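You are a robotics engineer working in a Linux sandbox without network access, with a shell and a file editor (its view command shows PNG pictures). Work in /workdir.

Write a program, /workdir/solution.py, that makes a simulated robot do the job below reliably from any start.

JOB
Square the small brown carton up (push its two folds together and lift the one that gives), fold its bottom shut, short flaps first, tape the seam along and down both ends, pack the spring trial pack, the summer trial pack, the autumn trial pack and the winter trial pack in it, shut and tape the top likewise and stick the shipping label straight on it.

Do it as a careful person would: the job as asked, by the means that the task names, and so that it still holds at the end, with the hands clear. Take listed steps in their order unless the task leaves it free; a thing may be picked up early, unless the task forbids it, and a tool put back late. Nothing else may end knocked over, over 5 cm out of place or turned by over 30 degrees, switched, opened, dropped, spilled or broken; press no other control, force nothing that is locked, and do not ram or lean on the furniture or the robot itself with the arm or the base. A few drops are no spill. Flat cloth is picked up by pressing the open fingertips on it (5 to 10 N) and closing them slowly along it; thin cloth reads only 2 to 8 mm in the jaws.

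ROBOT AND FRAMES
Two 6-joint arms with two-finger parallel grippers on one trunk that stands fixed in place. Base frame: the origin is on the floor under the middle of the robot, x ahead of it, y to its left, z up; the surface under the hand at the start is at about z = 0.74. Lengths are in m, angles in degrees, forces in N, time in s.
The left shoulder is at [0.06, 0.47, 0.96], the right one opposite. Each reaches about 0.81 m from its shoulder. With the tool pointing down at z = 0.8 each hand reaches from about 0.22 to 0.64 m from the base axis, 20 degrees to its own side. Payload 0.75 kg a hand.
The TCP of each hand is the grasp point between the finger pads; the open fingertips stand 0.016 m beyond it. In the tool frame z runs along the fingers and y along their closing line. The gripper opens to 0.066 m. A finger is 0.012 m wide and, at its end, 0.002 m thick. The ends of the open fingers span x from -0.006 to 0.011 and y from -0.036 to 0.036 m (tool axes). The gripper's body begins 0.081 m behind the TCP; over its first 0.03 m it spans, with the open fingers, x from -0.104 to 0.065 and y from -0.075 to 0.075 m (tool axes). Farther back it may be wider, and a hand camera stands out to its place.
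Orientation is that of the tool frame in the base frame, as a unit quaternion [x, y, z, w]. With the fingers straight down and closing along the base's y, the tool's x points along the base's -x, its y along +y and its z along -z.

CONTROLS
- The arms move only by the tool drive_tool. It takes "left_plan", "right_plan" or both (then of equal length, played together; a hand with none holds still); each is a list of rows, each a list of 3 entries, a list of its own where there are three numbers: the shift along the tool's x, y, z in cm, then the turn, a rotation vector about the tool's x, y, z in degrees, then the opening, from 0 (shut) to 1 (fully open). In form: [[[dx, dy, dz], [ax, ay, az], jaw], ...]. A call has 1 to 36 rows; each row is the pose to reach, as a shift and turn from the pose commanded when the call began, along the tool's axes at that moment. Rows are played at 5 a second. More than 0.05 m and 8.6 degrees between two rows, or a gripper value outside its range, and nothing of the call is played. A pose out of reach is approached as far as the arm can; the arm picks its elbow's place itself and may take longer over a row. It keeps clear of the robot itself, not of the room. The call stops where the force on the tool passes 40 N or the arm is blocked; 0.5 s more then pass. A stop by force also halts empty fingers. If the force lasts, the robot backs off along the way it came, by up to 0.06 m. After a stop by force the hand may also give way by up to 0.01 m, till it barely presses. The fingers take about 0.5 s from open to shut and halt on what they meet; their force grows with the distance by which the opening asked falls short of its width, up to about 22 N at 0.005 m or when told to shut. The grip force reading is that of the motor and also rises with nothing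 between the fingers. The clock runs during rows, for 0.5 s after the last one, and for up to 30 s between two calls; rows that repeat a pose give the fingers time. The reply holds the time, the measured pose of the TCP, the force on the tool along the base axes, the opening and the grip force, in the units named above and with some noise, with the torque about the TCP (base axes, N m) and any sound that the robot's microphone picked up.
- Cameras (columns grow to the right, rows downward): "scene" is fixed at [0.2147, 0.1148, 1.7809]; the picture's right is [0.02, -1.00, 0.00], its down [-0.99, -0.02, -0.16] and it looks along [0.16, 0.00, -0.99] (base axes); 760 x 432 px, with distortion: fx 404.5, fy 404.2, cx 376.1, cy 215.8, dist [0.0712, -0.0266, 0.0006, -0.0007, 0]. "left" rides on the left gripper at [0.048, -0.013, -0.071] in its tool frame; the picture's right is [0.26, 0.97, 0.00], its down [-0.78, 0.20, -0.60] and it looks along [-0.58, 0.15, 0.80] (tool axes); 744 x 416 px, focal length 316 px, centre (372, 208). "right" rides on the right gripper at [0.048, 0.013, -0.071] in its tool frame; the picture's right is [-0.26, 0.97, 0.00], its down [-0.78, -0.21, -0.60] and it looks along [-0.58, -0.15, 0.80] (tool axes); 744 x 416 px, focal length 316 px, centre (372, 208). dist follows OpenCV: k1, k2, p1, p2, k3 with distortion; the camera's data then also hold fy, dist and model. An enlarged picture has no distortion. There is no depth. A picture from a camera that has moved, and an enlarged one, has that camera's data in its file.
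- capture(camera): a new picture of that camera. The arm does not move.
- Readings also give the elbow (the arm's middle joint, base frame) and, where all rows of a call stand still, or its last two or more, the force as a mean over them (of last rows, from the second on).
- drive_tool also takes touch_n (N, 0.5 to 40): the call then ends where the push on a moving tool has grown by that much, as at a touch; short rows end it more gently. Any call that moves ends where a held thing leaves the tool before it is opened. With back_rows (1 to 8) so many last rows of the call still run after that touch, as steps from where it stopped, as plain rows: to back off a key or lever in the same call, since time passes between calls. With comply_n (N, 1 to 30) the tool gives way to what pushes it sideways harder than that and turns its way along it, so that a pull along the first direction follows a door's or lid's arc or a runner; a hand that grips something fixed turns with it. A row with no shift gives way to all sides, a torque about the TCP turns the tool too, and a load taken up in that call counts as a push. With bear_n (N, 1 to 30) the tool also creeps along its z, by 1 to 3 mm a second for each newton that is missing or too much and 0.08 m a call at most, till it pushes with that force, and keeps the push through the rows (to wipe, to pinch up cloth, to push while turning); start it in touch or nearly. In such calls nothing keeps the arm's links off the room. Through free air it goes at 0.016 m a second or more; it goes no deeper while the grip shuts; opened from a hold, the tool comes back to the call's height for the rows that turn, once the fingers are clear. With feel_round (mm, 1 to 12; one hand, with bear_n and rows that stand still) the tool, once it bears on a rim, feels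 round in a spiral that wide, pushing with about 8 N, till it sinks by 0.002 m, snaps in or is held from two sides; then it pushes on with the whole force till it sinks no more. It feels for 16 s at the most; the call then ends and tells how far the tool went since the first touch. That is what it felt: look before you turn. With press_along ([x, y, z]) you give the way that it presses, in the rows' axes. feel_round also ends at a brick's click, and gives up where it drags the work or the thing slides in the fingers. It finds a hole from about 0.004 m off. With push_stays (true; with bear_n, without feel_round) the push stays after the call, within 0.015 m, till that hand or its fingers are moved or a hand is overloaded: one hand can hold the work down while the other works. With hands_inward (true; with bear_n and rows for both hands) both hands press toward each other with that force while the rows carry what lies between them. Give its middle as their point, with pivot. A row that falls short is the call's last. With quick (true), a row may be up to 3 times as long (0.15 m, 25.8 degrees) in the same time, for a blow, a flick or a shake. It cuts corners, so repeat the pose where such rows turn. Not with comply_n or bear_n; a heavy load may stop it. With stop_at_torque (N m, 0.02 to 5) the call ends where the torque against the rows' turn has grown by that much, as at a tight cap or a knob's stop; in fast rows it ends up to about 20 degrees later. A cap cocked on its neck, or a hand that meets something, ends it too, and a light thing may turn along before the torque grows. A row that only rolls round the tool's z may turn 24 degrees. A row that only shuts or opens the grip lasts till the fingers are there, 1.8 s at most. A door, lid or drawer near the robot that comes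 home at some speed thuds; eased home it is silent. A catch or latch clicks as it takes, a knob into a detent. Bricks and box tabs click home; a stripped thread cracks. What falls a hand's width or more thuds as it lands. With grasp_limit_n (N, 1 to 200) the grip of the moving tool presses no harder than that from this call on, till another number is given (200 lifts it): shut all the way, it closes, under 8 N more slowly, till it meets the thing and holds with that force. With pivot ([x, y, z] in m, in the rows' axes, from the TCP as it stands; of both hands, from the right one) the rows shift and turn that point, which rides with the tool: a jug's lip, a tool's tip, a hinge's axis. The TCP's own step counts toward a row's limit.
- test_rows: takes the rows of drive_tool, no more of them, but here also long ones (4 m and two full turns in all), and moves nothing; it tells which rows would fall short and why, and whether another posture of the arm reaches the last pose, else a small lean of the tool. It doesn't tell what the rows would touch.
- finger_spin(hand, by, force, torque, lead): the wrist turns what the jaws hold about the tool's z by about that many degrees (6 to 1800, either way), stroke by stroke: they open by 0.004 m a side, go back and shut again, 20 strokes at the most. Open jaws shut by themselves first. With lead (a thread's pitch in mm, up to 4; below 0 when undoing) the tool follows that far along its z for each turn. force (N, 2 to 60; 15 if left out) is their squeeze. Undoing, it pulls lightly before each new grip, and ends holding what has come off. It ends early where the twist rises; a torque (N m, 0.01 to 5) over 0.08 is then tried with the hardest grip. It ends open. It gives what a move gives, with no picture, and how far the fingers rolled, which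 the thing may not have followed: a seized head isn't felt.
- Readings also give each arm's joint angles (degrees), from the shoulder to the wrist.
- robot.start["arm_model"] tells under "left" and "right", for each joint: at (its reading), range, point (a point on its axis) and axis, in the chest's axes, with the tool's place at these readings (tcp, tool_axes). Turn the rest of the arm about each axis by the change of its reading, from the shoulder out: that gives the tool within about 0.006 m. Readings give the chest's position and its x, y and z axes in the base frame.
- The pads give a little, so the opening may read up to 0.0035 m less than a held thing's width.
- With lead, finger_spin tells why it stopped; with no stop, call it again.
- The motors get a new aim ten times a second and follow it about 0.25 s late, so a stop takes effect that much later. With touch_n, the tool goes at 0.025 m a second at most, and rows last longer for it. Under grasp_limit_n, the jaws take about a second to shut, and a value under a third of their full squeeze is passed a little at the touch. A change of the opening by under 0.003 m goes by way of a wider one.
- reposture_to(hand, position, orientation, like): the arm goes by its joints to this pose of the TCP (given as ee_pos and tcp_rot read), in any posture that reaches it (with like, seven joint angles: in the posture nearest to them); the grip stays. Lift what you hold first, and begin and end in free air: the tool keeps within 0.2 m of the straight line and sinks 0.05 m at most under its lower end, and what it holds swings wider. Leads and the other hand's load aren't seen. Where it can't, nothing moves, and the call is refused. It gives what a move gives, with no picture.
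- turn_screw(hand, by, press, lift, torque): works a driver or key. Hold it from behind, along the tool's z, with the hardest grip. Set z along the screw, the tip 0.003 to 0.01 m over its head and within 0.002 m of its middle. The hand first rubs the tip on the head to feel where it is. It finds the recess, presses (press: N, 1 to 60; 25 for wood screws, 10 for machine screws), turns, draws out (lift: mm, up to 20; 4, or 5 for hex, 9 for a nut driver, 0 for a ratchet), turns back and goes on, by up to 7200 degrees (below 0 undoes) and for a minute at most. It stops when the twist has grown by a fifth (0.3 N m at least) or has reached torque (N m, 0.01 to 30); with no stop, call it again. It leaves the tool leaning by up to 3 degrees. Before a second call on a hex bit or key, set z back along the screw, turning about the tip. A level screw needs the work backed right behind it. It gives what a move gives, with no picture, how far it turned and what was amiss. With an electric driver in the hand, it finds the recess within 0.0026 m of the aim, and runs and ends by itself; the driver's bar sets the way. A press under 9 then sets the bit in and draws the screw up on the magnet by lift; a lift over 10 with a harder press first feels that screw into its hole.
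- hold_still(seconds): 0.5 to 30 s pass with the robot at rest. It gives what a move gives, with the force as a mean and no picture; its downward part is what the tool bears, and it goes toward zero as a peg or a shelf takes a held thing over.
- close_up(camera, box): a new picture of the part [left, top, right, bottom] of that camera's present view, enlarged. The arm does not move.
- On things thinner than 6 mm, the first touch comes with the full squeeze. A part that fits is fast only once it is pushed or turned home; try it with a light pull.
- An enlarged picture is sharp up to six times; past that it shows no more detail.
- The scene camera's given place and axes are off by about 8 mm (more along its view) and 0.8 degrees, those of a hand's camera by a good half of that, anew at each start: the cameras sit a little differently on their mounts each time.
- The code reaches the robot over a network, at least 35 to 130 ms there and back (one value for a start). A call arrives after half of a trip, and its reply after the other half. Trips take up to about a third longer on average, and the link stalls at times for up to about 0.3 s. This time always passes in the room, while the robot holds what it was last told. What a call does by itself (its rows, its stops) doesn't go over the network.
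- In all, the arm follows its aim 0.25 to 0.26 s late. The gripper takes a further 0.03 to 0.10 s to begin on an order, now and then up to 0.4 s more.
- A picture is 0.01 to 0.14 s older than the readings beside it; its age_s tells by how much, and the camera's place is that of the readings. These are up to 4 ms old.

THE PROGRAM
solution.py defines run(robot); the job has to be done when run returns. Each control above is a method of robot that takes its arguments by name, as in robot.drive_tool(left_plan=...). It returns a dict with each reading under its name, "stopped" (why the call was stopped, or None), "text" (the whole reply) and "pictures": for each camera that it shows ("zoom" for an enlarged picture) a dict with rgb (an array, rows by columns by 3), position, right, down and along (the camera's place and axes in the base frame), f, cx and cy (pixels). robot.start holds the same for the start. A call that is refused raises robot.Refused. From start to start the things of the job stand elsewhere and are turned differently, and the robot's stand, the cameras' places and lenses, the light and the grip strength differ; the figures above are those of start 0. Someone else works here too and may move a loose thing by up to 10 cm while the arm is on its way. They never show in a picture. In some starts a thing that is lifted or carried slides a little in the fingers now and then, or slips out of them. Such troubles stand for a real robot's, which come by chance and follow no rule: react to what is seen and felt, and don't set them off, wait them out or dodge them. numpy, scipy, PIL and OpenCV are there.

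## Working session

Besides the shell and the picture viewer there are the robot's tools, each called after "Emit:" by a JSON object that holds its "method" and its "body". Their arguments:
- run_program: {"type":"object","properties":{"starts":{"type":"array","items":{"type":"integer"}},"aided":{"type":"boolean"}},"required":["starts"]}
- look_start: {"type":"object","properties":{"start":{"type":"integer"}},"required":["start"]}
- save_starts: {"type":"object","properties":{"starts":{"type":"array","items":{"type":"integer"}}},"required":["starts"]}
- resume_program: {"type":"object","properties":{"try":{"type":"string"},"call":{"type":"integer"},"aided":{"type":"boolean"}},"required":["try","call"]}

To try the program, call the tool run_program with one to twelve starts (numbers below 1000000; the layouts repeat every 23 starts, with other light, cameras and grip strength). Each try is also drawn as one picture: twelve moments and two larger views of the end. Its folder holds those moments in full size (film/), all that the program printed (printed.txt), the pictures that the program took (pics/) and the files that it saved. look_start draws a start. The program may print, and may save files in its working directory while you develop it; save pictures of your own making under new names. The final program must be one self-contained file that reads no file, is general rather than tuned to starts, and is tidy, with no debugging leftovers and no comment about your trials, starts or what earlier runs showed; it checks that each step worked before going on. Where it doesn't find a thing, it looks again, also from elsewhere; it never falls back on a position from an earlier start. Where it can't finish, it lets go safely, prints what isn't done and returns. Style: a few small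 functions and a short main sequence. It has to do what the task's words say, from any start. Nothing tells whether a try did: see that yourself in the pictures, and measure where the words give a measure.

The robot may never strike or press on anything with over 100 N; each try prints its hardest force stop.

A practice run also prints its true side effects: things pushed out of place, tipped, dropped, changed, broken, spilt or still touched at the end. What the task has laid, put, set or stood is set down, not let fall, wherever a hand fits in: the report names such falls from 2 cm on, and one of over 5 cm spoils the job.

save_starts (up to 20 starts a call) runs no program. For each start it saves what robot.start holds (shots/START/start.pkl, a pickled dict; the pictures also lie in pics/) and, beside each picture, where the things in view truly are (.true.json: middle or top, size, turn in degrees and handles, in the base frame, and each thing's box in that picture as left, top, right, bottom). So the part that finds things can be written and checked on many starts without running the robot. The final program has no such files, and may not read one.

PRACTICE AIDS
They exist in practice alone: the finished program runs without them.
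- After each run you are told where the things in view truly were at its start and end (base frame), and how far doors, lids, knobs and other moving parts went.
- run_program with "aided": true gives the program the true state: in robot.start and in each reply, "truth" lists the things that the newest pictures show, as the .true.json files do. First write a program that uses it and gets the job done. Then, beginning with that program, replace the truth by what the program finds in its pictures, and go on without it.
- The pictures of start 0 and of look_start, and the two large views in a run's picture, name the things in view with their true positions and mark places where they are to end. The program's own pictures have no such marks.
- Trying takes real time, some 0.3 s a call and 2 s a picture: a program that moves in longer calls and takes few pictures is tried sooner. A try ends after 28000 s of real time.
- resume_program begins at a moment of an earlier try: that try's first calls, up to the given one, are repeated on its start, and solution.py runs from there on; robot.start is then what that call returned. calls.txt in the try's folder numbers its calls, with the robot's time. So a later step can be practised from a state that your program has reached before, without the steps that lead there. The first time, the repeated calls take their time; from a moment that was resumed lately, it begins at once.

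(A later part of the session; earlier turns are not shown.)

```bash
cd /workdir; sed -n 348,630p src/job.py
```

```text
def fingertip(rig, side):
    """Where the outer fingertip of a hand at a fold is read to be."""
    return apply(rig.pose(side), [0, -mirror(side) * rig.width(side) / 2, TIP])


def table_level(rig, *sides):
    """Touch the table; returns the height above it that is then read for the fingertips."""
    bear(rig, 12, **{s: -Z for s in sides})
    level = {s: fingertip(rig, s)[2] - TABLE for s in sides}
    if max(level.values()) > 0.015:
        raise Failed("the table is not under the fingers")
    return level


def close_in(rig, pose, heights, along):
    """Slant down and inward in short steps, so that no joint sticks, until both fingertips meet the folds at these heights.

    Returns the heights and the distance from the folds that were then aimed at."""
    aims = {s: z + 0.003 for s, z in heights.items()}
    rig.move(**{s: [pose(s, 0.03, z + 0.016), pose(s, 0.042, z + 0.014), pose(s, 0.034, z)] for s, z in aims.items()}, step=0.012)
    for out in (0.028, 0.022, 0.016, *np.arange(0.01, -0.024, -0.005)):
        errors = {s: TABLE + z - fingertip(rig, s)[2] for s, z in heights.items()}
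        aims = {s: np.clip(z + np.clip(0.7 * errors[s], -0.005, 0.0015), heights[s] - 0.01, heights[s] + 0.006) for s, z in aims.items()}
        rig.move(**{s: pose(s, out, z) for s, z in aims.items()}); log("   in %.3f" % out, *[np.round([1000 * (aims[s] - heights[s]), 1000 * (fingertip(rig, s)[2] - TABLE - heights[s]), rig.force(s) @ along], 1) for s in SIDES], np.linalg.norm(fingertip(rig, "left") - fingertip(rig, "right")).round(4))
        if out < 0.012 and (rig.force("right") - rig.force("left")) @ along > 11:
            return aims, out
    raise Failed("a finger has slipped over its fold")


def push_folds(rig, eye):
    """Push the two folds together and lift the right one, which gives; the carton then stays a little open."""
    def pad(C, out, z, lean=30, rolled=0.0):
        """The left hand's outer finger at the left fold; rolling takes the other finger out of the wall's way."""
        T = finger([-LENGTH / 2 - out - 0.005 * rolled, 0, z], -20 * rolled, lean, 80 * rolled - 90)
        return C @ T @ shift(0, -JAW / 2, 0), 1.0

    def lift(C, out, z, angle=0):
        p = [LENGTH / 2 + WIDTH * cosd(angle) + out, 0, WIDTH * sind(angle) - 0.0003 * angle + z]
        return C @ finger(p, 180, np.interp(angle, [28, 50], [8, 25]), 90), 0.0

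    def beside(side, C, out, z):
        return (pad if side == "left" else lift)(C, out, z)

    def squeeze(*ways):
        """Each way is the angle, the force and the left hand's attitude; returns how far apart the folds then are."""
        plans = {"left": [], "right": []}
        for angle, force, *attitude in ways:
            D = C @ shift(WIDTH / 2 * (1 - cosd(min(angle, 42))), 0, 0)
            down = 5 if attitude else 0.2 * force
            for s, (T, jaw), F in (("left", pad(D, 0, aims["left"], *attitude), force * C[:3, 0] - down * Z),
                                   ("right", lift(D, 0, aims["right"], angle), -force * C[:3, 0])):
                plans[s].append((pushing(rig, s, off[s] @ T, F), jaw))
        rig.move(**plans, step=0.007, angle=6)
        return np.linalg.norm(fingertip(rig, "left") - fingertip(rig, "right"))

    C = approach(rig, lambda: eye.tube()[0], drag_flat(rig, eye), lambda s, C: beside(s, C, 0.024, 0.1)[0], 0.0)
    both(rig, beside, (C, 0.024, 0.008))
    level = table_level(rig, *SIDES); log(level)
    for height in (0.004, 0.005, 0.003):                  # the fold gives only if it is pushed between its two layers
        heights = {"left": level["left"] + height, "right": level["right"] + 0.0045}
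        aims, out = close_in(rig, lambda s, out, z: beside(s, C, out, z), heights, C[:3, 0])
        off = {s: shift(mirror(s) * (out + 0.012) * C[:3, 0]) for s in SIDES}
        squeeze((0, 14))
        off = {s: T @ off[s] for s, T in bear(rig, 19, 2, left=C[:3, 0] - 0.2 * Z, right=-C[:3, 0]).items()}; log("h", fingertip(rig, "left")[2] - TABLE - level["left"], *[off[s][:3, 3] for s in SIDES]); eye.note(0)
        if (rig.force("right") - rig.force("left")) @ C[:3, 0] < 24:
            raise Failed("a finger has slipped over its fold")
        flat = np.linalg.norm(fingertip(rig, "left") - fingertip(rig, "right"))
        now = squeeze((10, 14), (21, 14)); log("span", flat, flat - now); eye.note(21)
        if now < flat - 0.002:
            break
        squeeze((10, 10), (0, 4), (0, -8))
    else:
        raise Failed("the fold has not given")
    force = 7
    for ways in ([(22, 30 - 7 * t, t) for t in np.linspace(0, 1, 6)], [(32, 23, 1)], [(44, 25, 1)], [(56, 31, 1)], [(68, 36, 1)], [(80, 38, 1)]):
        squeeze(*[(angle, force, *attitude) for angle, *attitude in ways]); eye.note(ways[0][0]); log("      force", round(force, 1))
        force += 0.7 * (6 + 70 / ways[0][0] - rig.force("right") @ C[:3, 0])
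    squeeze((60, force - 5, 36, 1), (42, force - 7, 33, 1))
    C = C @ shift(0.019, 0, 0)
    rig.move([pad(C, out, z, 30, 1) for out, z in ((0.01, 0.005), (0.03, 0.02), (0.04, 0.11))],
             [lift(C, *way) for way in ((0.008, 0, 28), (0.035, 0.006, 22), (0.035, 0.09, 22))], step=0.015)
    park(rig)


def overbend(rig, eye, C, start):
    """Raise the right fold between the open fingers and, bearing down on it, swing the carton well past square."""
    def brace(C, out, z):
        return C @ finger([-LENGTH / 2 - out, 0, z], -10, 38, -60), 0.0

    def astride(C, angle, drop, out=0.0):
        steep = max(angle, 60)
        u = LENGTH / 2 + WIDTH * cosd(angle) - min(drop, 0.027) * cosd(steep) / sind(steep)
        return C @ finger([u + out, 0, max(0.025, WIDTH * sind(angle) - drop)], 180, 30, 90) @ shift(0, JAW / 2, 0)

    def beside(side, C, z):
        return brace(C, 0.016, z) if side == "left" else (astride(C, start, 0.038 - z, 0.035), 1.0)

    def swing(force, *ways):
        rig.go("right", *[pushing(rig, "right", off @ astride(C, *way), -force * C[:3, 0]) for way in ways], step=0.008)

    C, off = approach(rig, lambda: eye.tube()[0], C, lambda s, C: beside(s, C, 0.1)[0]), np.eye(4)
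    both(rig, beside, (C, 0.008))
    table_level(rig, "left")
    C = C @ shift(-0.012, 0, 0)
    swing(7, *[(angle, 0.017) for angle in (start, 35, 48, 60) if angle >= start])
    for _ in range(8):
        u, _, z = apply(inv(C), fingertip(rig, "right")) - apply(inv(C), fingertip(rig, "left"))
        angle = heading([u - LENGTH, z]); eye.note(round(angle))
        if angle > 84:
            break
        off = shift((rig.aim["right"][:3, 3] - astride(C, angle, 0.017)[:3, 3]) * [1, 1, 0])
        swing(0, (min(angle + 12, 91), 0.017))
    else:
        raise Failed("the walls do not come upright")
    swing(0, (88, 0.03))
    off = bear(rig, 19, right=-Z)["right"] @ shift(off[:3, 3] / 2); eye.note(90)
    top = fingertip(rig, "right")[2]
    rig.go("left", brace(C, 0.04, 0.015), brace(C, 0.11, 0.11), step=0.015); eye.note(91)
    for angle in (104, 116, 124, 131, 137, 143):          # the walls stop dead at 135 degrees
        swing(0, (angle - 4, 0.03), (angle, 0.03)); eye.note(angle); log("    sunk", top - fingertip(rig, "right")[2])
        if top - fingertip(rig, "right")[2] > 0.036:
            break
        off = bear(rig, 18, 1, right=-Z)["right"] @ off
    off = np.eye(4)
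    swing(0, (120, 0.027), (100, 0.02, 0.005), (80, 0.01, 0.015), (80, -0.05, 0.03))
    park(rig)


def square_up(rig, eye):
    C, angle = eye.tube(changed=True)
    if angle < 9:
        push_folds(rig, eye)
        C, angle = eye.tube(changed=True)
    elif angle < 45 and not close(C, site(eye, *OPENING), 0.05, 18):
        drag_flat(rig, eye)
        C, angle = eye.tube()
    if 9 <= angle < 65:
        overbend(rig, eye, C, angle)
        C, angle = eye.tube(changed=True)
    if angle < 65:
        raise Failed("the carton has sprung back")


def stand_up(rig, eye):
    """Take the squared carton by its two near short flaps and stand it up with these flaps on top."""
    def middle():
        C, angle = eye.tube()
        return C @ shift(0.085 * cosd(angle), 0, 0.076)

    def grip(side, M, back=0.0, jaw=0.0):
        lean = np.interp(eye.edge, [0.27, 0.315], [55, 68])
        return M @ finger([mirror(side) * 0.11, -0.095, 0.015], 90 + 12 * mirror(side), lean) @ shift(0, 0, -back), jaw

    M = approach(rig, middle, middle(), lambda s, M: grip(s, lifted(M, 0.1), 0.07)[0])
    both(rig, grip, (lifted(M, 0.022), 0.045, 1.0))
    both(rig, grip, (lifted(M, 0.005), 0, 1.0), step=0.012)
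    rig.move(0.0, 0.0)
    if min(rig.width(s) for s in SIDES) < 0.001:
        raise Failed("a short flap is not between the fingers")
    foot = FLAP + HEIGHT / 2
    goal = shift(0, -0.018, foot) @ site(eye, *FOLDING) @ turn(Z, -3)
    swing = [lifted(T, TABLE + 0.03 + foot * sind(a) + WIDTH / 2 * cosd(a) - T[2, 3]) @ turn(X, -a)
             for T, a in zip(between(M, goal, 1, 1, 6), range(15, 91, 15))]
    both(rig, grip, (lifted(M, 0.04),), *[(T,) for T in swing], step=0.015, angle=5)
    eye.standing = lifted(goal, UPSIDE_DOWN - foot)
    both(rig, grip, (lifted(goal, 0.003) @ turn(X, -90),), step=0.008)
    rig.move(1.0, 1.0)
    both(rig, grip, (shift(-0.012, 0, 0.05) @ goal @ turn(X, -82), 0.015, 1.0), step=0.015)
    park(rig)


def stand_on_end(rig, eye):
    if eye.standing is None:
        stand_up(rig, eye)
    eye.box(OPEN)


# -------------------------------------------------------- moving the carton

def upright(B):
    return B[2, 3] < TABLE + UPRIGHT + 0.01


def bring(rig, eye, state, goal, reach=0.02, angle=7):
    """Pinch the carton by its end walls and shift it until it stands at the goal; returns where it stands."""
    squeeze, up = (0.02, 0.006) if eye.packed else (0.013, 0.015)

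    def pinch(side, B, inset, up=0.0):
        lean, swing, roll = (42, np.interp(eye.edge, [0.26, 0.32], [15, 26]), 180) if side == "right" else (30, 0, 0)
        wall = [mirror(side) * (HINGE[0] + BOARD / 2 - inset), 0, 0]
        return B @ shift(0, 0, up - HEIGHT / 2) @ turn(X, swing) @ finger(wall, inward(side), lean, roll)

    B = eye.box(state)[0]
    goal = aim = lifted(site(eye, *goal), B[2, 3] - TABLE)
    for _ in range(3):
        if close(B, goal, reach, angle):
            return B
        B = approach(rig, lambda: eye.box(state)[0], B, lambda s, B: pinch(s, B, -0.04, 0.11))
        both(rig, pinch, (B, -0.025))
        both(rig, pinch, (B, squeeze), step=0.008)
        both(rig, pinch, *[(T, squeeze, up) for T in [B] + between(B, aim, 1, 10)], (aim, squeeze), step=0.012, angle=5)
        both(rig, pinch, (aim, 0), (aim, -0.028), step=0.008)
        both(rig, pinch, (aim, -0.028, 0.1))
        park(rig)
        B = eye.box(state, aim)[0]
        aim = shift(np.clip(goal[:3, 3] - B[:3, 3], -0.02, 0.02) / 2) @ goal
    if not close(B, goal, 2 * reach, 2 * angle):
        raise Failed("the carton has not followed the hands")
    return B


def roll_over(rig, eye):
    """Pinch the end walls between the shut fingertips, lift the carton and roll it onto its taped bottom."""
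    def pinch(side, M, angle, inset=0.018):
        wall = [mirror(side) * (HINGE[0] + BOARD / 2 - inset), 0, 0]
        return M @ turn(X, -angle) @ finger(wall, inward(side), 90 - 38 * cosd(angle), 90 * mirror(side))

    B = bring(rig, eye, SHUT, FOLDING)
    B = approach(rig, lambda: eye.box(SHUT)[0], B, lambda s, B: pinch(s, lifted(B, 0.044), 0, -0.045), 0.0)
    start, end = B @ shift(0, -0.003, -0.061), lifted(site(eye, *PACKING), 0.07)
    high = lifted(end, 0.105)
    both(rig, pinch, (start, 0, -0.025))
    both(rig, pinch, (start, 0), step=0.008)
    both(rig, pinch, (lifted(start, 0.025), 0), (high, 0), step=0.02)
    both(rig, pinch, *[(high, a) for a in np.linspace(0, 180, 27)[1:]], angle=8.5)
    eye.standing = lifted(end, UPRIGHT - 0.07)
    both(rig, pinch, (lifted(end, 0.03), 180), step=0.02)
    both(rig, pinch, (end, 180), (end, 180, 0), (end, 180, -0.025), step=0.008)
    both(rig, pinch, (lifted(end, 0.17), 180, -0.05))
    park(rig)


def turn_over(rig, eye):
    if not upright(eye.standing):
        roll_over(rig, eye)
    if eye.tape_on_top(eye.box(OPEN)[0]).mean() > 0.7:
        eye.standing = lifted(eye.standing, UPSIDE_DOWN - UPRIGHT)
        raise Failed("the carton has not turned with the hands")


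# ------------------------------------------------------------------- flaps

def edge_grip(side, B, angle, u=0.085, jaw=0.0):
    """A hand on its own end of a long flap that is folded by the angle: the left takes the far flap."""
    m = mirror(side)
    return B @ shift(0, -m * HINGE[1], 0) @ turn(X, -m * angle) @ finger([m * u, 0, 0.05], inward(side), 78, 180), jaw


def fold_short_flaps(rig, eye, B, give):
    """Push both short flaps down; the right hand, astride the near long flap, then rolls that over them."""
    def left(B, u, z, jaw=1.0):
        return B @ finger([-u, 0.03 - jaw * JAW / 2, z], 0, 55, 180), jaw

    def right(B, u, z, jaw=1.0, angle=0):
        return B @ shift(0, -HINGE[1], z) @ turn(X, -angle) @ finger([u, 0, 0.0003 * angle], 180, 48, 180), jaw

    def push(side, B, a, up=0.0, out=0.0):
        u, z = HINGE[0] + out - 0.04 * sind(a) + 0.004 * cosd(a), 0.04 * cosd(a) + 0.004 * sind(a) - 0.005
        return (left if side == "left" else right)(B, u, z + up)

    B = approach(rig, lambda: eye.box(OPEN)[0], B, lambda s, B: push(s, B, 0, 0.09, 0.035)[0])
    both(rig, push, (B, 0, 0.01, 0.025))
    both(rig, push, (B, 0, 0.008), (B, 25, 0.005), (B, 50), (B, 75, -0.002), (B, 90, -0.01), step=0.008); eye.note("short")
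    rig.move([left(B, 0.07, -0.011, j) for j in (0.8, 0.6, 0.4, 0.2, 0, 0)] + [left(B, 0.066, -0.018 - give, 0)],
             [right(B, 0.073, -0.007 - give, j) for j in (0.85, 0.7, 0.55, 0.4, 0.25, 0.16)] + [right(B, 0.074, -0.012 - give, 0.16)], step=0.008)
    rig.go("right", right(B, 0.074, -0.015 - give, 0.16, 32), right(B, 0.074, -0.01 - give, 0.16, 50), 0.05, step=0.008, angle=5); eye.note("tucked")
    rig.go("left", left(B, 0.085, 0.015, 0), left(B, 0.14, 0.04, 0), step=0.015)
    return B, [right(B, 0.074, -0.012 - give, 0.12, 34), right(B, 0.074, -0.005, 0.16, 18), right(B, 0.08, 0.012, 0.4, 18)]


def fold_long_flaps(rig, eye, B, far, unroll):
    """Roll both long flaps down by their ends, so that their creases give."""
    def grips(side, *angles):
        return [edge_grip(side, B, a) for a in angles]

    rig.go("left", edge_grip("left", B, far, 0.145, 0.8), step=0.015)
    rig.go("left", edge_grip("left", B, far, jaw=0.8), 0.0, step=0.012)
    if not 0.001 < rig.width("left") < 0.012:
        raise Failed("the far long flap is not between the fingers")
    rig.go("left", *grips("left", *np.linspace(far, 42, 5)[1:]), step=0.008, angle=6)
    rig.move(grips("left", 50, 55), unroll + [edge_grip("right", B, 18, 0.088, 0.55), 0.0], step=0.012); eye.note("out")
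    rig.move(grips("left", 55, 55, 55, 65, 75, 88), grips("right", 20, 35, 50, 62, 74, 88), step=0.008, angle=6); eye.note("near")
```

```bash
cd /workdir; cat src/eye.py
```

```text
# ------------------------------------------------------------------ seeing

COLOURS = {"table": (0, 0), "grey": (0.14, -0.14), "carton": (0.34, -0.49), "tape": (0.52, -0.86), "red": (1.04, -0.22),
           "spring": (-0.32, -0.81), "summer": (0.35, -1.5), "autumn": (0.75, -1.0), "winter": (-0.38, 0.33)}   # log of red and blue over green, less the table's
BROWN, TAPE = {"carton": 1, "tape": 0.2}, {"tape": 1, "autumn": 1, "carton": -0.5}
FINGERS = np.array([[x, way * y, z] for xs, y, z in (((0.008, -0.001), 0.001, 0.0145), ((0.0147, -0.0123), 0.0142, -0.0155))
                    for way in (1, -1) for x in xs])                  # corners of the shut fingers' ends
SQUARE = np.array([[-1, -1], [1, -1], [1, 1], [-1, 1]]) / 2


def grid(xs, ys, z):
    return np.stack(np.broadcast_arrays(np.array(xs)[:, None], np.array(ys), z), -1)


def bulk(side, q):
    """Balls (x, y, z, radius) that hold an arm and its gripper, without the fingers."""
    elbow, wrist, T = links(side, q)
    path = [shoulder(side), elbow[:3, 3], wrist[:3, 3], apply(T, -0.12 * Z)]
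    middles = np.vstack([np.linspace(a, b, 7) for a, b in zip(path, path[1:])])
    return np.vstack([np.c_[middles, np.linspace(0.06, 0.04, 21)], np.c_[apply(T, BODY), np.full(len(BODY), 0.025)]])


def clearance(origin, points, balls):
    """How far the lines of sight from the origin to the points stay clear of the balls."""
    rays = (points - origin) / np.linalg.norm(points - origin, axis=1, keepdims=True)
    return (np.linalg.norm(np.cross(rays[:, None], balls[:, :3] - origin), axis=2) - balls[:, 3]).min(axis=1)


class View:
    """A picture and its camera."""

    def __init__(self, picture, error=np.eye(4), tint=None):
        self.rgb = picture["rgb"]
        self.camera = error @ tool(picture["position"], picture["along"], y=picture["down"])
        self.focal, self.centre = np.array([picture["f"], picture.get("fy", picture["f"])]), np.array([picture["cx"], picture["cy"]])
        self.lens = picture.get("dist", np.zeros(5))
        self.size = np.array(self.rgb.shape[1::-1])
        smooth = cv2.GaussianBlur(self.rgb.astype(np.float32), (0, 0), 0.8)
        self.light = smooth.mean(axis=2)
        self.chroma = np.log((smooth[..., ::2] + 2) / (smooth[..., 1:2] + 2))
        self.hidden = np.zeros(self.light.shape, np.uint8)
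        self.tint = tint or self.table_colour()

    def project(self, points):
        p = (np.asarray(points) - self.camera[:3, 3]) @ self.camera[:3, :3]
        p = p[..., :2] / np.maximum(p[..., 2:], 0.01)
        r = np.minimum((p * p).sum(axis=-1, keepdims=True), 1.5)
        return self.centre + self.focal * p * (1 + r * (self.lens[0] + r * (self.lens[1] + r * self.lens[4])))

    def holds(self, points):
        return (np.abs(self.project(points) / self.size - 0.5) < 0.49).all()

    def scale(self, point):
        """Pixels per metre at a point."""
        return float(self.focal[0] / np.linalg.norm(point - self.camera[:3, 3]))

    def sample(self, image, points):
        return cv2.remap(image, self.project(points).astype(np.float32), None, cv2.INTER_LINEAR)

    def table_colour(self):
        """Chroma and brightness of the table, which tell the camera's colour cast and exposure."""
        points = grid(np.arange(0.33, 0.62, 0.005), np.arange(-0.55, 0.45, 0.005), TABLE)
        chroma, light = self.sample(self.chroma, points), self.sample(self.light, points)
        blue = (np.linalg.norm(chroma - [-0.15, 0.11], axis=2) < 0.13) & (light > 0.5 * np.percentile(light[light > 0], 75))
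        return np.median(chroma[blue], axis=0), np.median(light[blue])

    def hide(self, balls):
        for *middle, radius in balls:
            cv2.circle(self.hidden, tuple(self.project(middle).astype(int).tolist()), int(1.1 * radius * self.scale(middle)), 1, -1)

    def votes(self, **worth):
        """For each pixel, how much it speaks for a thing; worth gives that by colour. The arms speak neither way."""
        worth = {"table": -1.0, "grey": -0.7, **worth}
        plane = grid(np.arange(-2, 2, 0.02), np.arange(-2, 2, 0.02), 0)[..., :2] - COLOURS["grey"]
        odds = {name: sum(np.exp(-np.linalg.norm(plane - depth * (np.array(colour) - COLOURS["grey"]), axis=2) / 0.025) for depth in (0.9, 1.25))
                for name, colour in COLOURS.items()}
        total, where = sum(odds.values()), ((self.chroma - self.tint[0] + 2) / 0.02)[..., ::-1].astype(np.float32)
        vote, grey = (cv2.remap((share / total).astype(np.float32), where, None, cv2.INTER_LINEAR)
                      for share in (sum(worth.get(name, -0.3) * odds[name] for name in odds if name != "grey"), odds["grey"]))
        white = np.clip(4 * (self.light / self.tint[1] - 1.05), 0, 1)
        return vote + grey * (white * worth.get("white", worth["grey"]) + (1 - white) * worth["grey"] * (1 - self.hidden))

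    def silhouette(self, parts, shrink=1):
        """Where a shape is seen that is made of convex parts, each given by its corners."""
        mask = np.zeros(-(-self.size[::-1] // shrink), np.uint8)
        for part in np.round(16 * (self.project(parts) - (shrink - 1) / 2) / shrink).astype(np.int32):
            cv2.fillConvexPoly(mask, cv2.convexHull(part), 1, shift=4)
        return mask

    def fit(self, votes, shape, start, spread, rounds=16):
        """The numbers for which the shape covers the most votes, and how many these are."""
        small = cv2.resize(votes, tuple((-(-self.size // 2)).tolist()), interpolation=cv2.INTER_AREA)
        start, spread = np.array(start, float), np.array(spread, float)

        def score(x):
            return float(small[self.silhouette(shape(*(start + spread * x)), 2).view(bool)].sum()) - 2 * x @ x

        random, mean, cover = np.random.default_rng(0), np.zeros(len(start)), np.eye(len(start))
        for _ in range(rounds):
            best = np.array(sorted(random.multivariate_normal(mean, cover, 12 + 4 * len(start)), key=score)[-3 - len(start):])
            cover = 0.55 * cover + 0.45 * (best - mean).T @ (best - mean) / len(best)
            mean = best.mean(axis=0)
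        return start + spread * mean, score(mean)

    def match(self, votes, parts):
        """How well a shape and the votes agree: 1 if they fill it and end at its outline."""
        inside = self.silhouette(parts)
        reach = 2 * int(0.012 * self.scale(np.mean(parts, axis=(0, 1)))) + 1
        around = cv2.dilate(inside, np.ones((reach, reach), np.uint8)) > inside
        own = np.maximum(votes[inside > 0], 0).sum()
        return float(own / (1 + np.abs(votes[inside > 0]).sum() + 2 * np.maximum(votes[around], 0).sum()))

    def scan(self, votes, size, z, xs, ys, yaws):
        """Place (x, y, yaw) of the level rectangle of this size that holds the most votes and has the fewest around it."""
        xs, ys = (np.arange(low - size[0], high + size[0], 0.004) for low, high in (xs, ys))
        flat, n = self.sample(votes, grid(xs, ys, z)), int(size[0] / 0.004)
        reach = 0.004 * np.arange(-n * 3 // 4 - 4, n * 3 // 4 + 5)
        found = []
        for yaw in yaws:
            out = (np.abs(apply(turn(Z, -yaw), grid(reach, reach, 0))[..., :2]) - np.array(size) / 2).max(axis=2)
            score = (cv2.filter2D(flat, -1, np.float32(out < 0)) - cv2.filter2D(np.maximum(flat, 0), -1, np.float32(np.abs(out - 0.01) < 0.008)))[n:-n, n:-n]
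            i, j = np.unravel_index(score.argmax(), score.shape)
            found.append((score[i, j], xs[i + n], ys[j + n], yaw))
        return max(found)[1:]

    def wedge(self, corners, tip, reach):
        """The pixel of a dark wedge's tip, looked for around where its corners (those at the tip first) are expected, and how sure it is."""
        mm, corners = self.scale(corners[0]) / 1000, self.project(corners)
        hull, end = cv2.convexHull(np.float32(corners), returnPoints=False)[:, 0], corners[:4].mean(axis=0)
        colour = cv2.GaussianBlur(np.float32(self.rgb), (0, 0), 1.2)
        tone = np.log(colour.mean(axis=2) + 1.2 * np.ptp(colour, axis=2) + 8)
        slope = np.array([cv2.Sobel(tone, -1, 1, 0), cv2.Sobel(tone, -1, 0, 1)]) * mm / 4
        slope /= np.linalg.norm(slope, axis=0) + 0.25
        steps = np.arange(-int(1000 * reach * mm), int(1000 * reach * mm) + 1)
        score, total = np.zeros((len(steps),) * 2), 1e-6
        for i, j in zip(hull, np.roll(hull, -1)):
            along, length = unit(corners[j] - corners[i]), np.linalg.norm(corners[j] - corners[i])
            for p in corners[i] + np.arange(0.7 * mm, length * (min(i, j) < 4), 1.4 * mm)[:, None] * along:
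                weight = np.exp(-np.linalg.norm(p - end) / mm / 18)
                across = [cv2.getRectSubPix(part, score.shape, tuple(p)) for part in slope]
                score, total = score + weight * (across[0] * along[1] - across[1] * along[0]), total + weight
        v, u = np.unravel_index(cv2.GaussianBlur(score, (0, 0), 1).argmax(), score.shape)
        return self.project(tip) + steps[[u, v]], score[v, u] / total


# ------------------------------------------------------------------ shapes

def block(T, size):
    """Corners of a block that stands at T."""
    return apply(T, np.array([[*corner, z] for corner in SQUARE for z in (0, 1)]) * size)


def drum(T, radius, low, high):
    return apply(T, [[radius * cosd(a), radius * sind(a), z] for a in range(0, 360, 20) for z in (low, high)])


def lying(x, y, yaw, angle):
    """Frame of the lying carton's lower long wall, given the place of the carton's middle."""
    return place(x, y, yaw) @ shift(-WIDTH / 2 * cosd(angle), 0, 0)


def tube_shape(x, y, yaw, angle):
    corners = block(np.eye(4), [LENGTH + 0.005, HEIGHT + 2 * FLAP, 1])
    corners = corners * [1, 1, 0.005] + corners[:, 2:] * WIDTH * [cosd(angle), 0, sind(abs(angle))]
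    return apply(lying(x, y, yaw, angle), [corners])


def box_shape(z, x, y, yaw, skew, *flaps):
    """The standing carton with its upper hinges at z; its near, right, far and left flaps are folded in by their angles."""
    hinges = np.c_[SQUARE * (2 * np.array(HINGE) + BOARD), np.zeros(4)] @ [[1, 0, 0], [sind(skew), cosd(skew), 0], [0, 0, 1]]
    ends, down, flaps = np.roll(hinges, -1, axis=0), (TABLE - z) * Z, np.array(flaps)[:, None]
    along = (ends - hinges) / np.linalg.norm(ends - hinges, axis=1, keepdims=True)
    up = FLAP * (cosd(flaps) * Z + sind(flaps) * along[:, [1, 0, 2]] * [-1, 1, 0])
    a, b = hinges + 0.004 * along, ends - 0.004 * along
    parts = [np.stack([hinges, ends, ends + down, hinges + down], axis=1), np.stack([a, b, b + up, a + up], axis=1)]
    return apply(place(x, y, yaw, z), np.vstack(parts + [[hinges + down]] * int(z < TABLE + UPRIGHT + 0.01)))


def gun_shape(G):
    """The red parts of the tape gun: the hub of its roll and its handle."""
    return np.array([drum(G, 0.0365, 0.024, 0.026), np.resize(block(G @ shift(-0.125, -0.0247, -0.014), [0.13, 0.019, 0.028]), (36, 3))])


def tape_shape(G):
    """The tape on the gun: its roll, the gun's roller and the stretch between them."""
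    stretch = apply(G, [[x, y, z] for x, y in ((0.054, -0.008), (0.106, -0.049)) for z in (-0.024, 0.024)])
    return np.array([drum(G, 0.055, -0.024, 0.024), drum(G @ shift(ROLLER), 0.0115, -0.024, 0.024), np.resize(stretch, (36, 3))])


# ----------------------------------------------------------- finding things

class Eye:
    """Finds the things of the job, mostly in close-ups of the scene camera."""

    def __init__(self, rig):
        self.rig, self.error, self.whole = rig, np.eye(4), View(rig.look("scene"))
        self.tints, self.edge, self.random = {"scene": self.whole.tint}, None, np.random.default_rng(0)
        self.lying, self.standing = None, None            # the carton as it was last seen
        self.gun_place = None                             # from where the tape gun was taken, until it is back there
        self.packed = {}                                  # for each pack in the carton, its end and its height

    def view(self, points=None, margin=0.04):
        """A new picture of the whole scene, or a close-up of these points."""
        box = None
        if points is not None:
            points, size = np.reshape(points, (-1, 3)), self.whole.size
            p = self.whole.project(points)
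            half = size * np.max([*((np.ptp(p, axis=0) / 2 + margin * self.whole.scale(points[0])) / size), 1 / 12])
            if half[0] < 0.45 * size[0]:
                middle = np.clip((p.min(axis=0) + p.max(axis=0)) / 2, half, size - half)
                box = np.r_[middle - half, middle + half].astype(int).tolist()
        view = View(self.rig.look("scene", box), self.error, self.tints["scene"])
        for s in SIDES:
            view.hide(bulk(s, self.rig.angles(s)))
            view.hide([[*apply(self.rig.pose(s), [0, y * self.rig.width(s), z]), 0.02 - z / 3] for y in (-0.5, 0.5) for z in (0, -0.035)])
        return view

    def hand_view(self, side):
        view = View(self.rig.look(side), self.rig.pose(side) @ inv(self.rig.reading(side)), self.tints.get(side))
        view.hidden[:] = 1
        return view

    def from_above(self, side, x, y):
        """A picture of a place on the table, taken by a hand."""
        away = np.array([x, y, 0]) - shoulder(side) * [1, 1, 0]
        p = shoulder(side) + unit(away) * np.clip(np.linalg.norm(away) - 0.22, 0.2, 0.42) + 0.07 * Z
        self.rig.fly(**{side: finger(p, heading(away), 0)}, jaw=1.0)
        view = self.hand_view(side)
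        park(self.rig, side)
        return view

    def search(self, what, find, side, *places):
        """Find a thing with the scene camera or, failing that, with a hand's camera from above these places."""
        found = find(self.view(), self.view)
        for x, y in places:
            if found is None:
                view = self.from_above(side, x, y)
                found = find(view, lambda *_: view)
        if found is None:
            raise Failed(what + " is not seen")
        return found

    # calibration

    def choose_rest(self):
        """Have the right arm wait farther out if it would hide the table from the scene camera."""
        work = np.vstack([grid(np.arange(0.27, 0.62, 0.04), np.arange(-0.5, 0.46, 0.04), 0.78).reshape(-1, 3),
                          grid(np.arange(0.24, 0.52, 0.02), np.arange(-0.22, 0.14, 0.02), 0.9).reshape(-1, 3)])
        rests = [self.rig.rest["right"]] + [finger([0.06 + 0.22 * cosd(a), -0.47 - 0.22 * sind(a), 1.0], -a, 30) for a in (25, 50, 75, 95)]
        hidden = [np.mean(clearance(self.whole.camera[:3, 3], work, bulk("right", posture("right", T))) < 0) for T in rests]
        self.rig.rest["right"] = rests[np.argmin(hidden + 0.015 * np.arange(len(rests)))]

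    def showings(self, side):
        """Varied poses in which the scene camera sees the shut fingertips from the side."""
        m, origin, other, poses = mirror(side), self.whole.camera[:3, 3], SIDES[side == "left"], []
        for x, y, z, toward, lean, roll in self.random.uniform([0.28, -0.02, 0.89, -30, 15, -130], [0.52, 0.46, 0.97, 110, 80, 130], (500, 6)):
< truncated lines 259-265 >
...ses[:1]
        while len(chosen) < min(9, len(poses)):
            chosen.append(max(poses, key=lambda a: min(np.linalg.norm((a[1] - q) * [2, 2, 2, 1, 1, 0.3]) for _, q in chosen)))
        return [T for T, _ in sorted(chosen, key=lambda a: a[1][5])]

    def show(self, side):
        """Show the fingertips to the scene camera; returns the readings and the picture for each pose."""
        rig, shown = self.rig, []
        for T in self.showings(side):
            rig.fly(**{side: T}, jaw=0.0)
            shown.append((side, rig.reading(side), rig.angles(side), self.view(rig.reading(side)[:3, 3], 0.08)))
        park(rig, side)
        return shown

    def calibrate(self, shown):
        """Learn the errors of the scene camera's pose and of the joint readings from where the fingertips are seen."""
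        def errors(x):
            x, origin = x * np.r_[[0.008] * 3, [0.6] * 3, [0.9, 0.3, 0.4, 2.0, 1.3, 0] * 2], shift(self.whole.camera[:3, 3])
            return origin @ twist(x) @ inv(origin), dict(zip(SIDES, x[6:].reshape(2, 6)))

        def expected(x):
            error, bias = errors(x)
            return [(view, inv(error) @ biased(s, T, bias[s], q)) for s, T, q, view in shown]

        def misses(x):
            return np.array([(view.project(apply(T, TIP * Z)) - p) / view.scale(T[:3, 3]) for (view, T), p in zip(expected(x), tips)])

        x = np.zeros(18)
        for reach in (0.05, 0.008):
            tips, sure = map(np.array, zip(*[view.wedge(apply(T, FINGERS), apply(T, TIP * Z), reach) for view, T in expected(x)]))
            weight = np.clip(sure / 0.3 - 1, 0, 1)[:, None] / 0.0006
            for loss in ("soft_l1", "cauchy"):
                x = least_squares(lambda x: np.r_[(weight * misses(x)).ravel(), x], x, loss=loss, f_scale=2.0, xtol=1e-3).x
        good = [s for (s, *_), miss, score in zip(shown, misses(x), sure) if np.linalg.norm(miss) < 0.002 and score > 0.38]; log("  cal", ''.join(s[0] for s in good), (1000 * np.linalg.norm(misses(x), axis=1)).round(1), 'sure %.2f' % np.median(sure))
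        if min(good.count(s) for s in SIDES) < 5:
            raise Failed("the fingertips are not seen well enough")
        self.error, self.rig.bias = errors(x)

    def find_edge(self):
        """Learn where the table's near edge is."""
        self.whole, xs = self.view(), np.arange(0.16, 0.4, 0.002)
        table = self.whole.sample(self.whole.votes(table=1, grey=-1), grid(xs, np.arange(-0.3, 0.45, 0.004), TABLE))
        self.edge = xs[np.argmin(np.cumsum((table > 0.3).mean(axis=1) - 0.15))]

    def trim_wrist(self, side):
        """Learn the error of the last joint's reading from how the lying carton is turned in the hand's picture."""
        for _ in range(3):
            self.tube()
            view = self.from_above(side, *self.lying[:2])
            self.tints[side], votes = view.tint, view.votes(**BROWN)
            x = view.fit(votes, lambda *p: tube_shape(*p, self.lying[3]), self.lying[:3], [0.015, 0.015, 6], 12)[0]; log("  trim", side, x - self.lying[:3], view.match(votes, tube_shape(*x, self.lying[3])))
            if view.match(votes, tube_shape(*x, self.lying[3])) > 0.8 and close(place(*x), place(*self.lying[:3]), 0.045, 15):
                self.rig.bias[side][5] += mirror(side) * (x[2] - self.lying[2])
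                return

    # packs

    def pack_votes(self, view, name):
        return view.votes(**{**dict.fromkeys(PACKS, -0.1), name: 1, "white": 0.1, "tape": 0.5 if name == "autumn" else 0, "grey": -0.4})

    def fit_pack(self, view, name, P, lies, spread):
        """The best of the ways in which a pack may lie near P (turn and size): how well it matches, its frame and its size."""
        votes, fits = self.pack_votes(view, name), []
        for by, size in lies:
            x, score = view.fit(votes, lambda *x: [block(place(*x), size)], numbers(P @ turn(Z, by)), [spread, spread, 1500 * spread], 12)
            fits.append((score, view.match(votes, [block(place(*x), size)]), place(*x), size))
        return max(fits, key=lambda fit: fit[0])[1:]

    def spot_pack(self, view, name):
        x = view.scan(self.pack_votes(view, name), PACK[:2], TABLE + 0.025, (0.2, 0.72), (-0.25, 0.5), range(0, 180, 15))
        return self.fit_pack(view, name, place(*x), [(0, PACK), (90, PACK)], 0.008)

    def pack(self, name):
        """Where a pack is, and its size as it lies."""
        def find(view, closer):
            match, P, _ = self.spot_pack(view, name)
            if match > 0.35:
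                view = closer(block(P, PACK))
                fit = self.fit_pack(view, name, P, [(0, PACK)], 0.005)
                for orders in ([[0, 1, 2]], [[0, 1, 2], [2, 1, 0], [2, 0, 1]]):          # flat, then also on a side or on end
                    if fit[0] < 0.9:
                        fit = self.fit_pack(view, name, fit[1], [(by, PACK[order]) for by in (0, 90) for order in orders], 0.008)
                self.match = fit[0]
                return fit[1:] if fit[0] > 0.65 else None

        return self.search("the %s pack" % name, find, "left", (0.4, 0.35), (0.45, 0.1), (0.6, 0.3))

    def pack_stays(self, name, P, size):
        """Whether the left hand's camera sees the pack where it was found."""
        match, Q, _ = self.fit_pack(self.hand_view("left"), name, P, [(0, size)], 0.008); log("  stays", round(match, 2), np.array(numbers(inv(P) @ Q)))
        return match > 0.6 and close(P, Q, 0.018, 12)

    def obstacles(self, name):
        """Frames and sizes of the label feeder and of the packs on the table, but for this one."""
        view = self.view()
        found = [self.spot_pack(view, other) for other in PACKS if other != name and other not in self.packed]
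        L = place(*self.spot_label(view))
        return [(P, size) for match, P, size in found if match > 0.35] + [(L, [*LABEL, FEEDER[2]]), (L @ shift(0.026, 0, 0), FEEDER)]

    def in_carton(self, name):
        """Whether the colour of a pack shows in the open carton."""
        B = self.standing

        def area(view):
            inside = view.sample(view.votes(**{name: 1}), apply(B, grid(np.arange(-0.1, 0.1, 0.002), np.arange(-0.07, 0.07, 0.002), -0.04))); log("  inside", name, (inside > 0.5).sum() * 0.002**2)
            return (inside > 0.5).sum() * 0.002**2

        return area(self.view(block(B, [LENGTH, WIDTH, 0]))) > 0.0015 or area(self.from_above("left", *(B[:2, 3] + [0.1, -0.12]))) > 0.001

    # carton

    def find_tube(self):
        """Search the table for the lying carton, which may have been moved, turned or opened since it was last seen."""
        view = self.view()
        votes, last = view.votes(**BROWN), self.lying
        yaws = np.arange(-180, 0, 8) if last is None else last[2] + np.arange(-80, 81, 8)
        starts = [[*view.scan(votes, (0.37, 0.25), TABLE + 0.02, (0.25, 0.6), (-0.35, 0.2), yaws), 2]]
        starts += [] if last is None else [[*last[:3], angle] for angle in (25, 75)]
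        x = max((view.fit(votes, tube_shape, x, [0.025, 0.025, 8, 3 + x[3] / 6], 12) for x in starts), key=lambda fit: fit[1])[0]
        if last is None:                        # the print tells the long wall from the short one
            ink = [view.sample(view.light, apply(lying(*x), grid(np.arange(u, u + 0.1, 0.002), np.arange(-0.03, 0.03, 0.002), 0.01))).std() for u in (0.1, -0.05)]
            x[2] += 180 * (ink[1] > ink[0])
        return x

    def tube(self, changed=False):
        """The lying carton: the frame of its lower long wall and the angle of its short walls."""
        for afresh in (changed or self.lying is None, True, True):
            x = self.find_tube() if afresh else self.lying
            view = self.view(tube_shape(*x))
            votes = view.votes(**BROWN)
            x, _ = view.fit(votes, tube_shape, x, [0.012, 0.012, 4, 8]); self.match = view.match(votes, tube_shape(*x))
            if view.match(votes, tube_shape(*x)) > 0.85:
                self.lying = x
                return lying(*x), abs(x[3])
        raise Failed("the lying carton is not seen clearly")

    def box(self, state, near=None):
        """The frame of the standing carton, and the angles of its two long flaps, near and far."""
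        def shape(*x):
            return box_shape(B[2, 3], *x)

        B = self.standing if near is None else near
        flaps, spread = {OPEN: ([0, 0, -10, 0], [8, 8, 15, 8]), FOLDED: ([38, 86, 38, 86], [10, 1, 10, 1]), SHUT: ([88, 90, 88, 90], [2, 1, 2, 1])}[state]
        for reach in (0.02, 0.06):
            view = self.view(shape(*numbers(B), 0, *flaps), 3 * reach)
            votes = view.votes(**BROWN, white=0 if state == SHUT else -0.7)
            x = view.fit(votes, lambda *p: shape(*p, 0, *flaps), numbers(B), [reach, reach, 6 + 200 * reach], 10)[0]
            x, _ = view.fit(votes, shape, [*x, 0, *flaps], [0.005, 0.005, 3, 8 if state == OPEN else 2, *spread], 18); self.match = view.match(votes, shape(*x)); self.x = x
            if view.match(votes, shape(*x)) > (0.8 if reach < 0.05 else 0.6):
                self.standing = place(*x[:3], B[2, 3])
                return self.standing, [self.flap_angle(view, B[2, 3], x[:4], k, x[4 + k]) for k in (0, 2)]
        raise Failed("the carton does not stand as it should")

    def flap_angle(self, view, z, x, k, outline):
        """A flap's angle, told by the dark line of its free edge or else by the carton's outline."""
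        size = 2 * int(0.0035 * view.scale(np.array([*x[:2], z]))) + 1
        lines = cv2.morphologyEx(np.log(view.light + 6), cv2.MORPH_BLACKHAT, np.ones((size, size), np.uint8))
        angles = outline + np.arange(-24, 25, 1.5)
        edges = np.array([np.linspace(*box_shape(z, *x, a, a, a, a)[4 + k, 2:], 42)[1:-1] for a in angles])
        seen = 1.0 - view.sample(view.hidden, edges)
        dark = (view.sample(cv2.GaussianBlur(np.minimum(lines, 0.6), (0, 0), size / 6), edges) * seen).sum(axis=1) / (seen.sum(axis=1) + 5)
        dark *= 1 - np.abs(angles - outline) / 150
        return angles[dark.argmax()] - 2 if dark.max() > 0.1 else outline

    def tape_on_top(self, B):
        """For points along the seam, whether tape is seen there."""
        view = self.view(block(B, [LENGTH, WIDTH, 0]))
        strip = view.sample(view.votes(**TAPE), apply(B, grid(np.arange(-0.1, 0.101, 0.005), np.arange(-0.012, 0.013, 0.003), BOARD)))
        return (strip > 0).mean(axis=1) > 0.5

    def tape_on_wall(self, side, B):
        """Whether a hand's camera sees tape running down the end wall before it."""
        view, wall = self.hand_view(side), B @ shift(mirror(side) * (HINGE[0] + BOARD / 2), 0, 0) @ turn(Y, 90)
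        strip = view.sample(view.votes(**TAPE), apply(wall, grid(np.arange(0.012, 0.04, 0.003), np.arange(-0.012, 0.013, 0.003), 0))); log("  wall", side, ''.join('#' if t else '.' for t in (view.sample(view.votes(**TAPE), apply(wall, grid(np.arange(-0.02, 0.075, 0.003), np.arange(-0.012, 0.013, 0.003), 0))) > 0).mean(axis=1) > 0.5))
        return (strip > 0).mean() > 0.5

    # tape gun and label

    def fit_gun(self, view, G, turns=(0,)):
        votes = view.votes(red=1)
        fits = [view.fit(votes, lambda *x: gun_shape(place(*x, G[2, 3])), numbers(G @ turn(Z, by)), [0.01, 0.01, 10], 12) for by in turns]
        G = place(*max(fits, key=lambda fit: fit[1])[0], G[2, 3])
        return view.match(votes, gun_shape(G)), G

    def gun(self):
        """The frame of the lying tape gun, in the middle of its roll; x points to its nose."""
        def find(view, closer):
            x, y, _ = view.scan(view.votes(red=1), (0.06, 0.06), TABLE + 0.055, (0.3, 0.75), (-0.65, -0.2), [0])
            _, G = self.fit_gun(view, place(x, y, 10, TABLE + 0.029), (-30, 0, 30))
            if view.holds(gun_shape(G)):
                match, G = self.fit_gun(closer(gun_shape(G), 0.02), G); self.match = match
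                return G if match > 0.7 else None

        return self.search("the tape gun", find, "right", (0.5, -0.47), (0.5, -0.25), (0.65, -0.5))

    def gun_stays(self, G):
        """Whether the right hand's camera sees the tape gun where it was found."""
        match, H = self.fit_gun(self.hand_view("right"), G); log("  stays", round(match, 2), np.array(numbers(inv(G) @ H)))
        return match > 0.6 and close(G, H, 0.03, 10)

    def seam(self, view, B):
        """How far aside the right end of the seam's dark line, or of the tape on it, is seen from where it should be."""
        across, found = np.arange(-0.05, 0.05, 0.0005), []
        for by in range(-3, 4):
            top = apply(B @ turn(Z, by, 0.1 * X), grid(np.arange(-0.035, 0.075, 0.002), across, BOARD / 2))
            line = cv2.morphologyEx(np.log(view.sample(view.light, top) + 6), cv2.MORPH_BLACKHAT, np.ones((1, 15), np.uint8))
            red = view.sample(view.chroma, top)[..., 0] - view.tint[0][0] - COLOURS["carton"][0]
            score = (line + 8 * cv2.blur(np.clip(red, 0.03, 0.12), (97, 1), borderType=cv2.BORDER_REPLICATE)).mean(axis=0)
            found.append((score.max() - 0.003 * abs(by), across[score.argmax()]))
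        return max(found)[1]

    def held_gun(self, G, B):
        """The frame of the gun, which hovers near G over the seam but may have swung in the fingers, and that swing."""
        def frame(swing, aside, out=0.0):
            return G @ turn(Y, swing, (HANDLE + ROLLER) / 2) @ shift(out, 0, aside)

        view = self.hand_view("left")
        votes = view.votes(**{**TAPE, "carton": -0.2})
        x, _ = view.fit(votes, lambda *x: tape_shape(frame(*x)), [2, -0.003, 0], [8, 0.016, 0.008]); self.match = view.match(votes, tape_shape(frame(*x)))
        if view.match(votes, tape_shape(frame(*x))) < 0.6 or abs(x[0]) > 22:
            raise Failed("the tape gun does not sit well in the hand")
        return shift(-self.seam(view, B) * B[:3, 1]) @ frame(*x[:2]), x[0]

    def spot_label(self, view):
        return view.scan(view.votes(white=1, grey=-0.2), LABEL, TABLE + FEEDER[2], (0.45, 0.75), (0.05, 0.45), range(-45, 46, 9))

    def fit_label(self, view, L, spread):
        def shape(*x):
            return [block(place(*x, L[2, 3]), [*LABEL, 0])]

        votes = view.votes(white=1, grey=-0.4)
        x, _ = view.fit(votes, shape, numbers(L), [spread, spread, 5], 12); self.match = view.match(votes, shape(*x))
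        log("  label match %.2f" % self.match)
        return place(*x, L[2, 3]) if view.match(votes, shape(*x)) > 0.65 else None

    def label_on(self, L):
        """The label's frame, if it lies near L."""
        return self.fit_label(self.view(block(L, [LENGTH, WIDTH, 0])), L, 0.01)

    def label(self):
        """The label's frame on its feeder; x points away from its free end."""
        def find(view, closer):
            L = place(*self.spot_label(view), TABLE + FEEDER[2])
            return self.fit_label(closer(block(L, [*LABEL, 0])), L, 0.006)

        return self.search("the label", find, "left", (0.6, 0.25), (0.55, 0.4))
```

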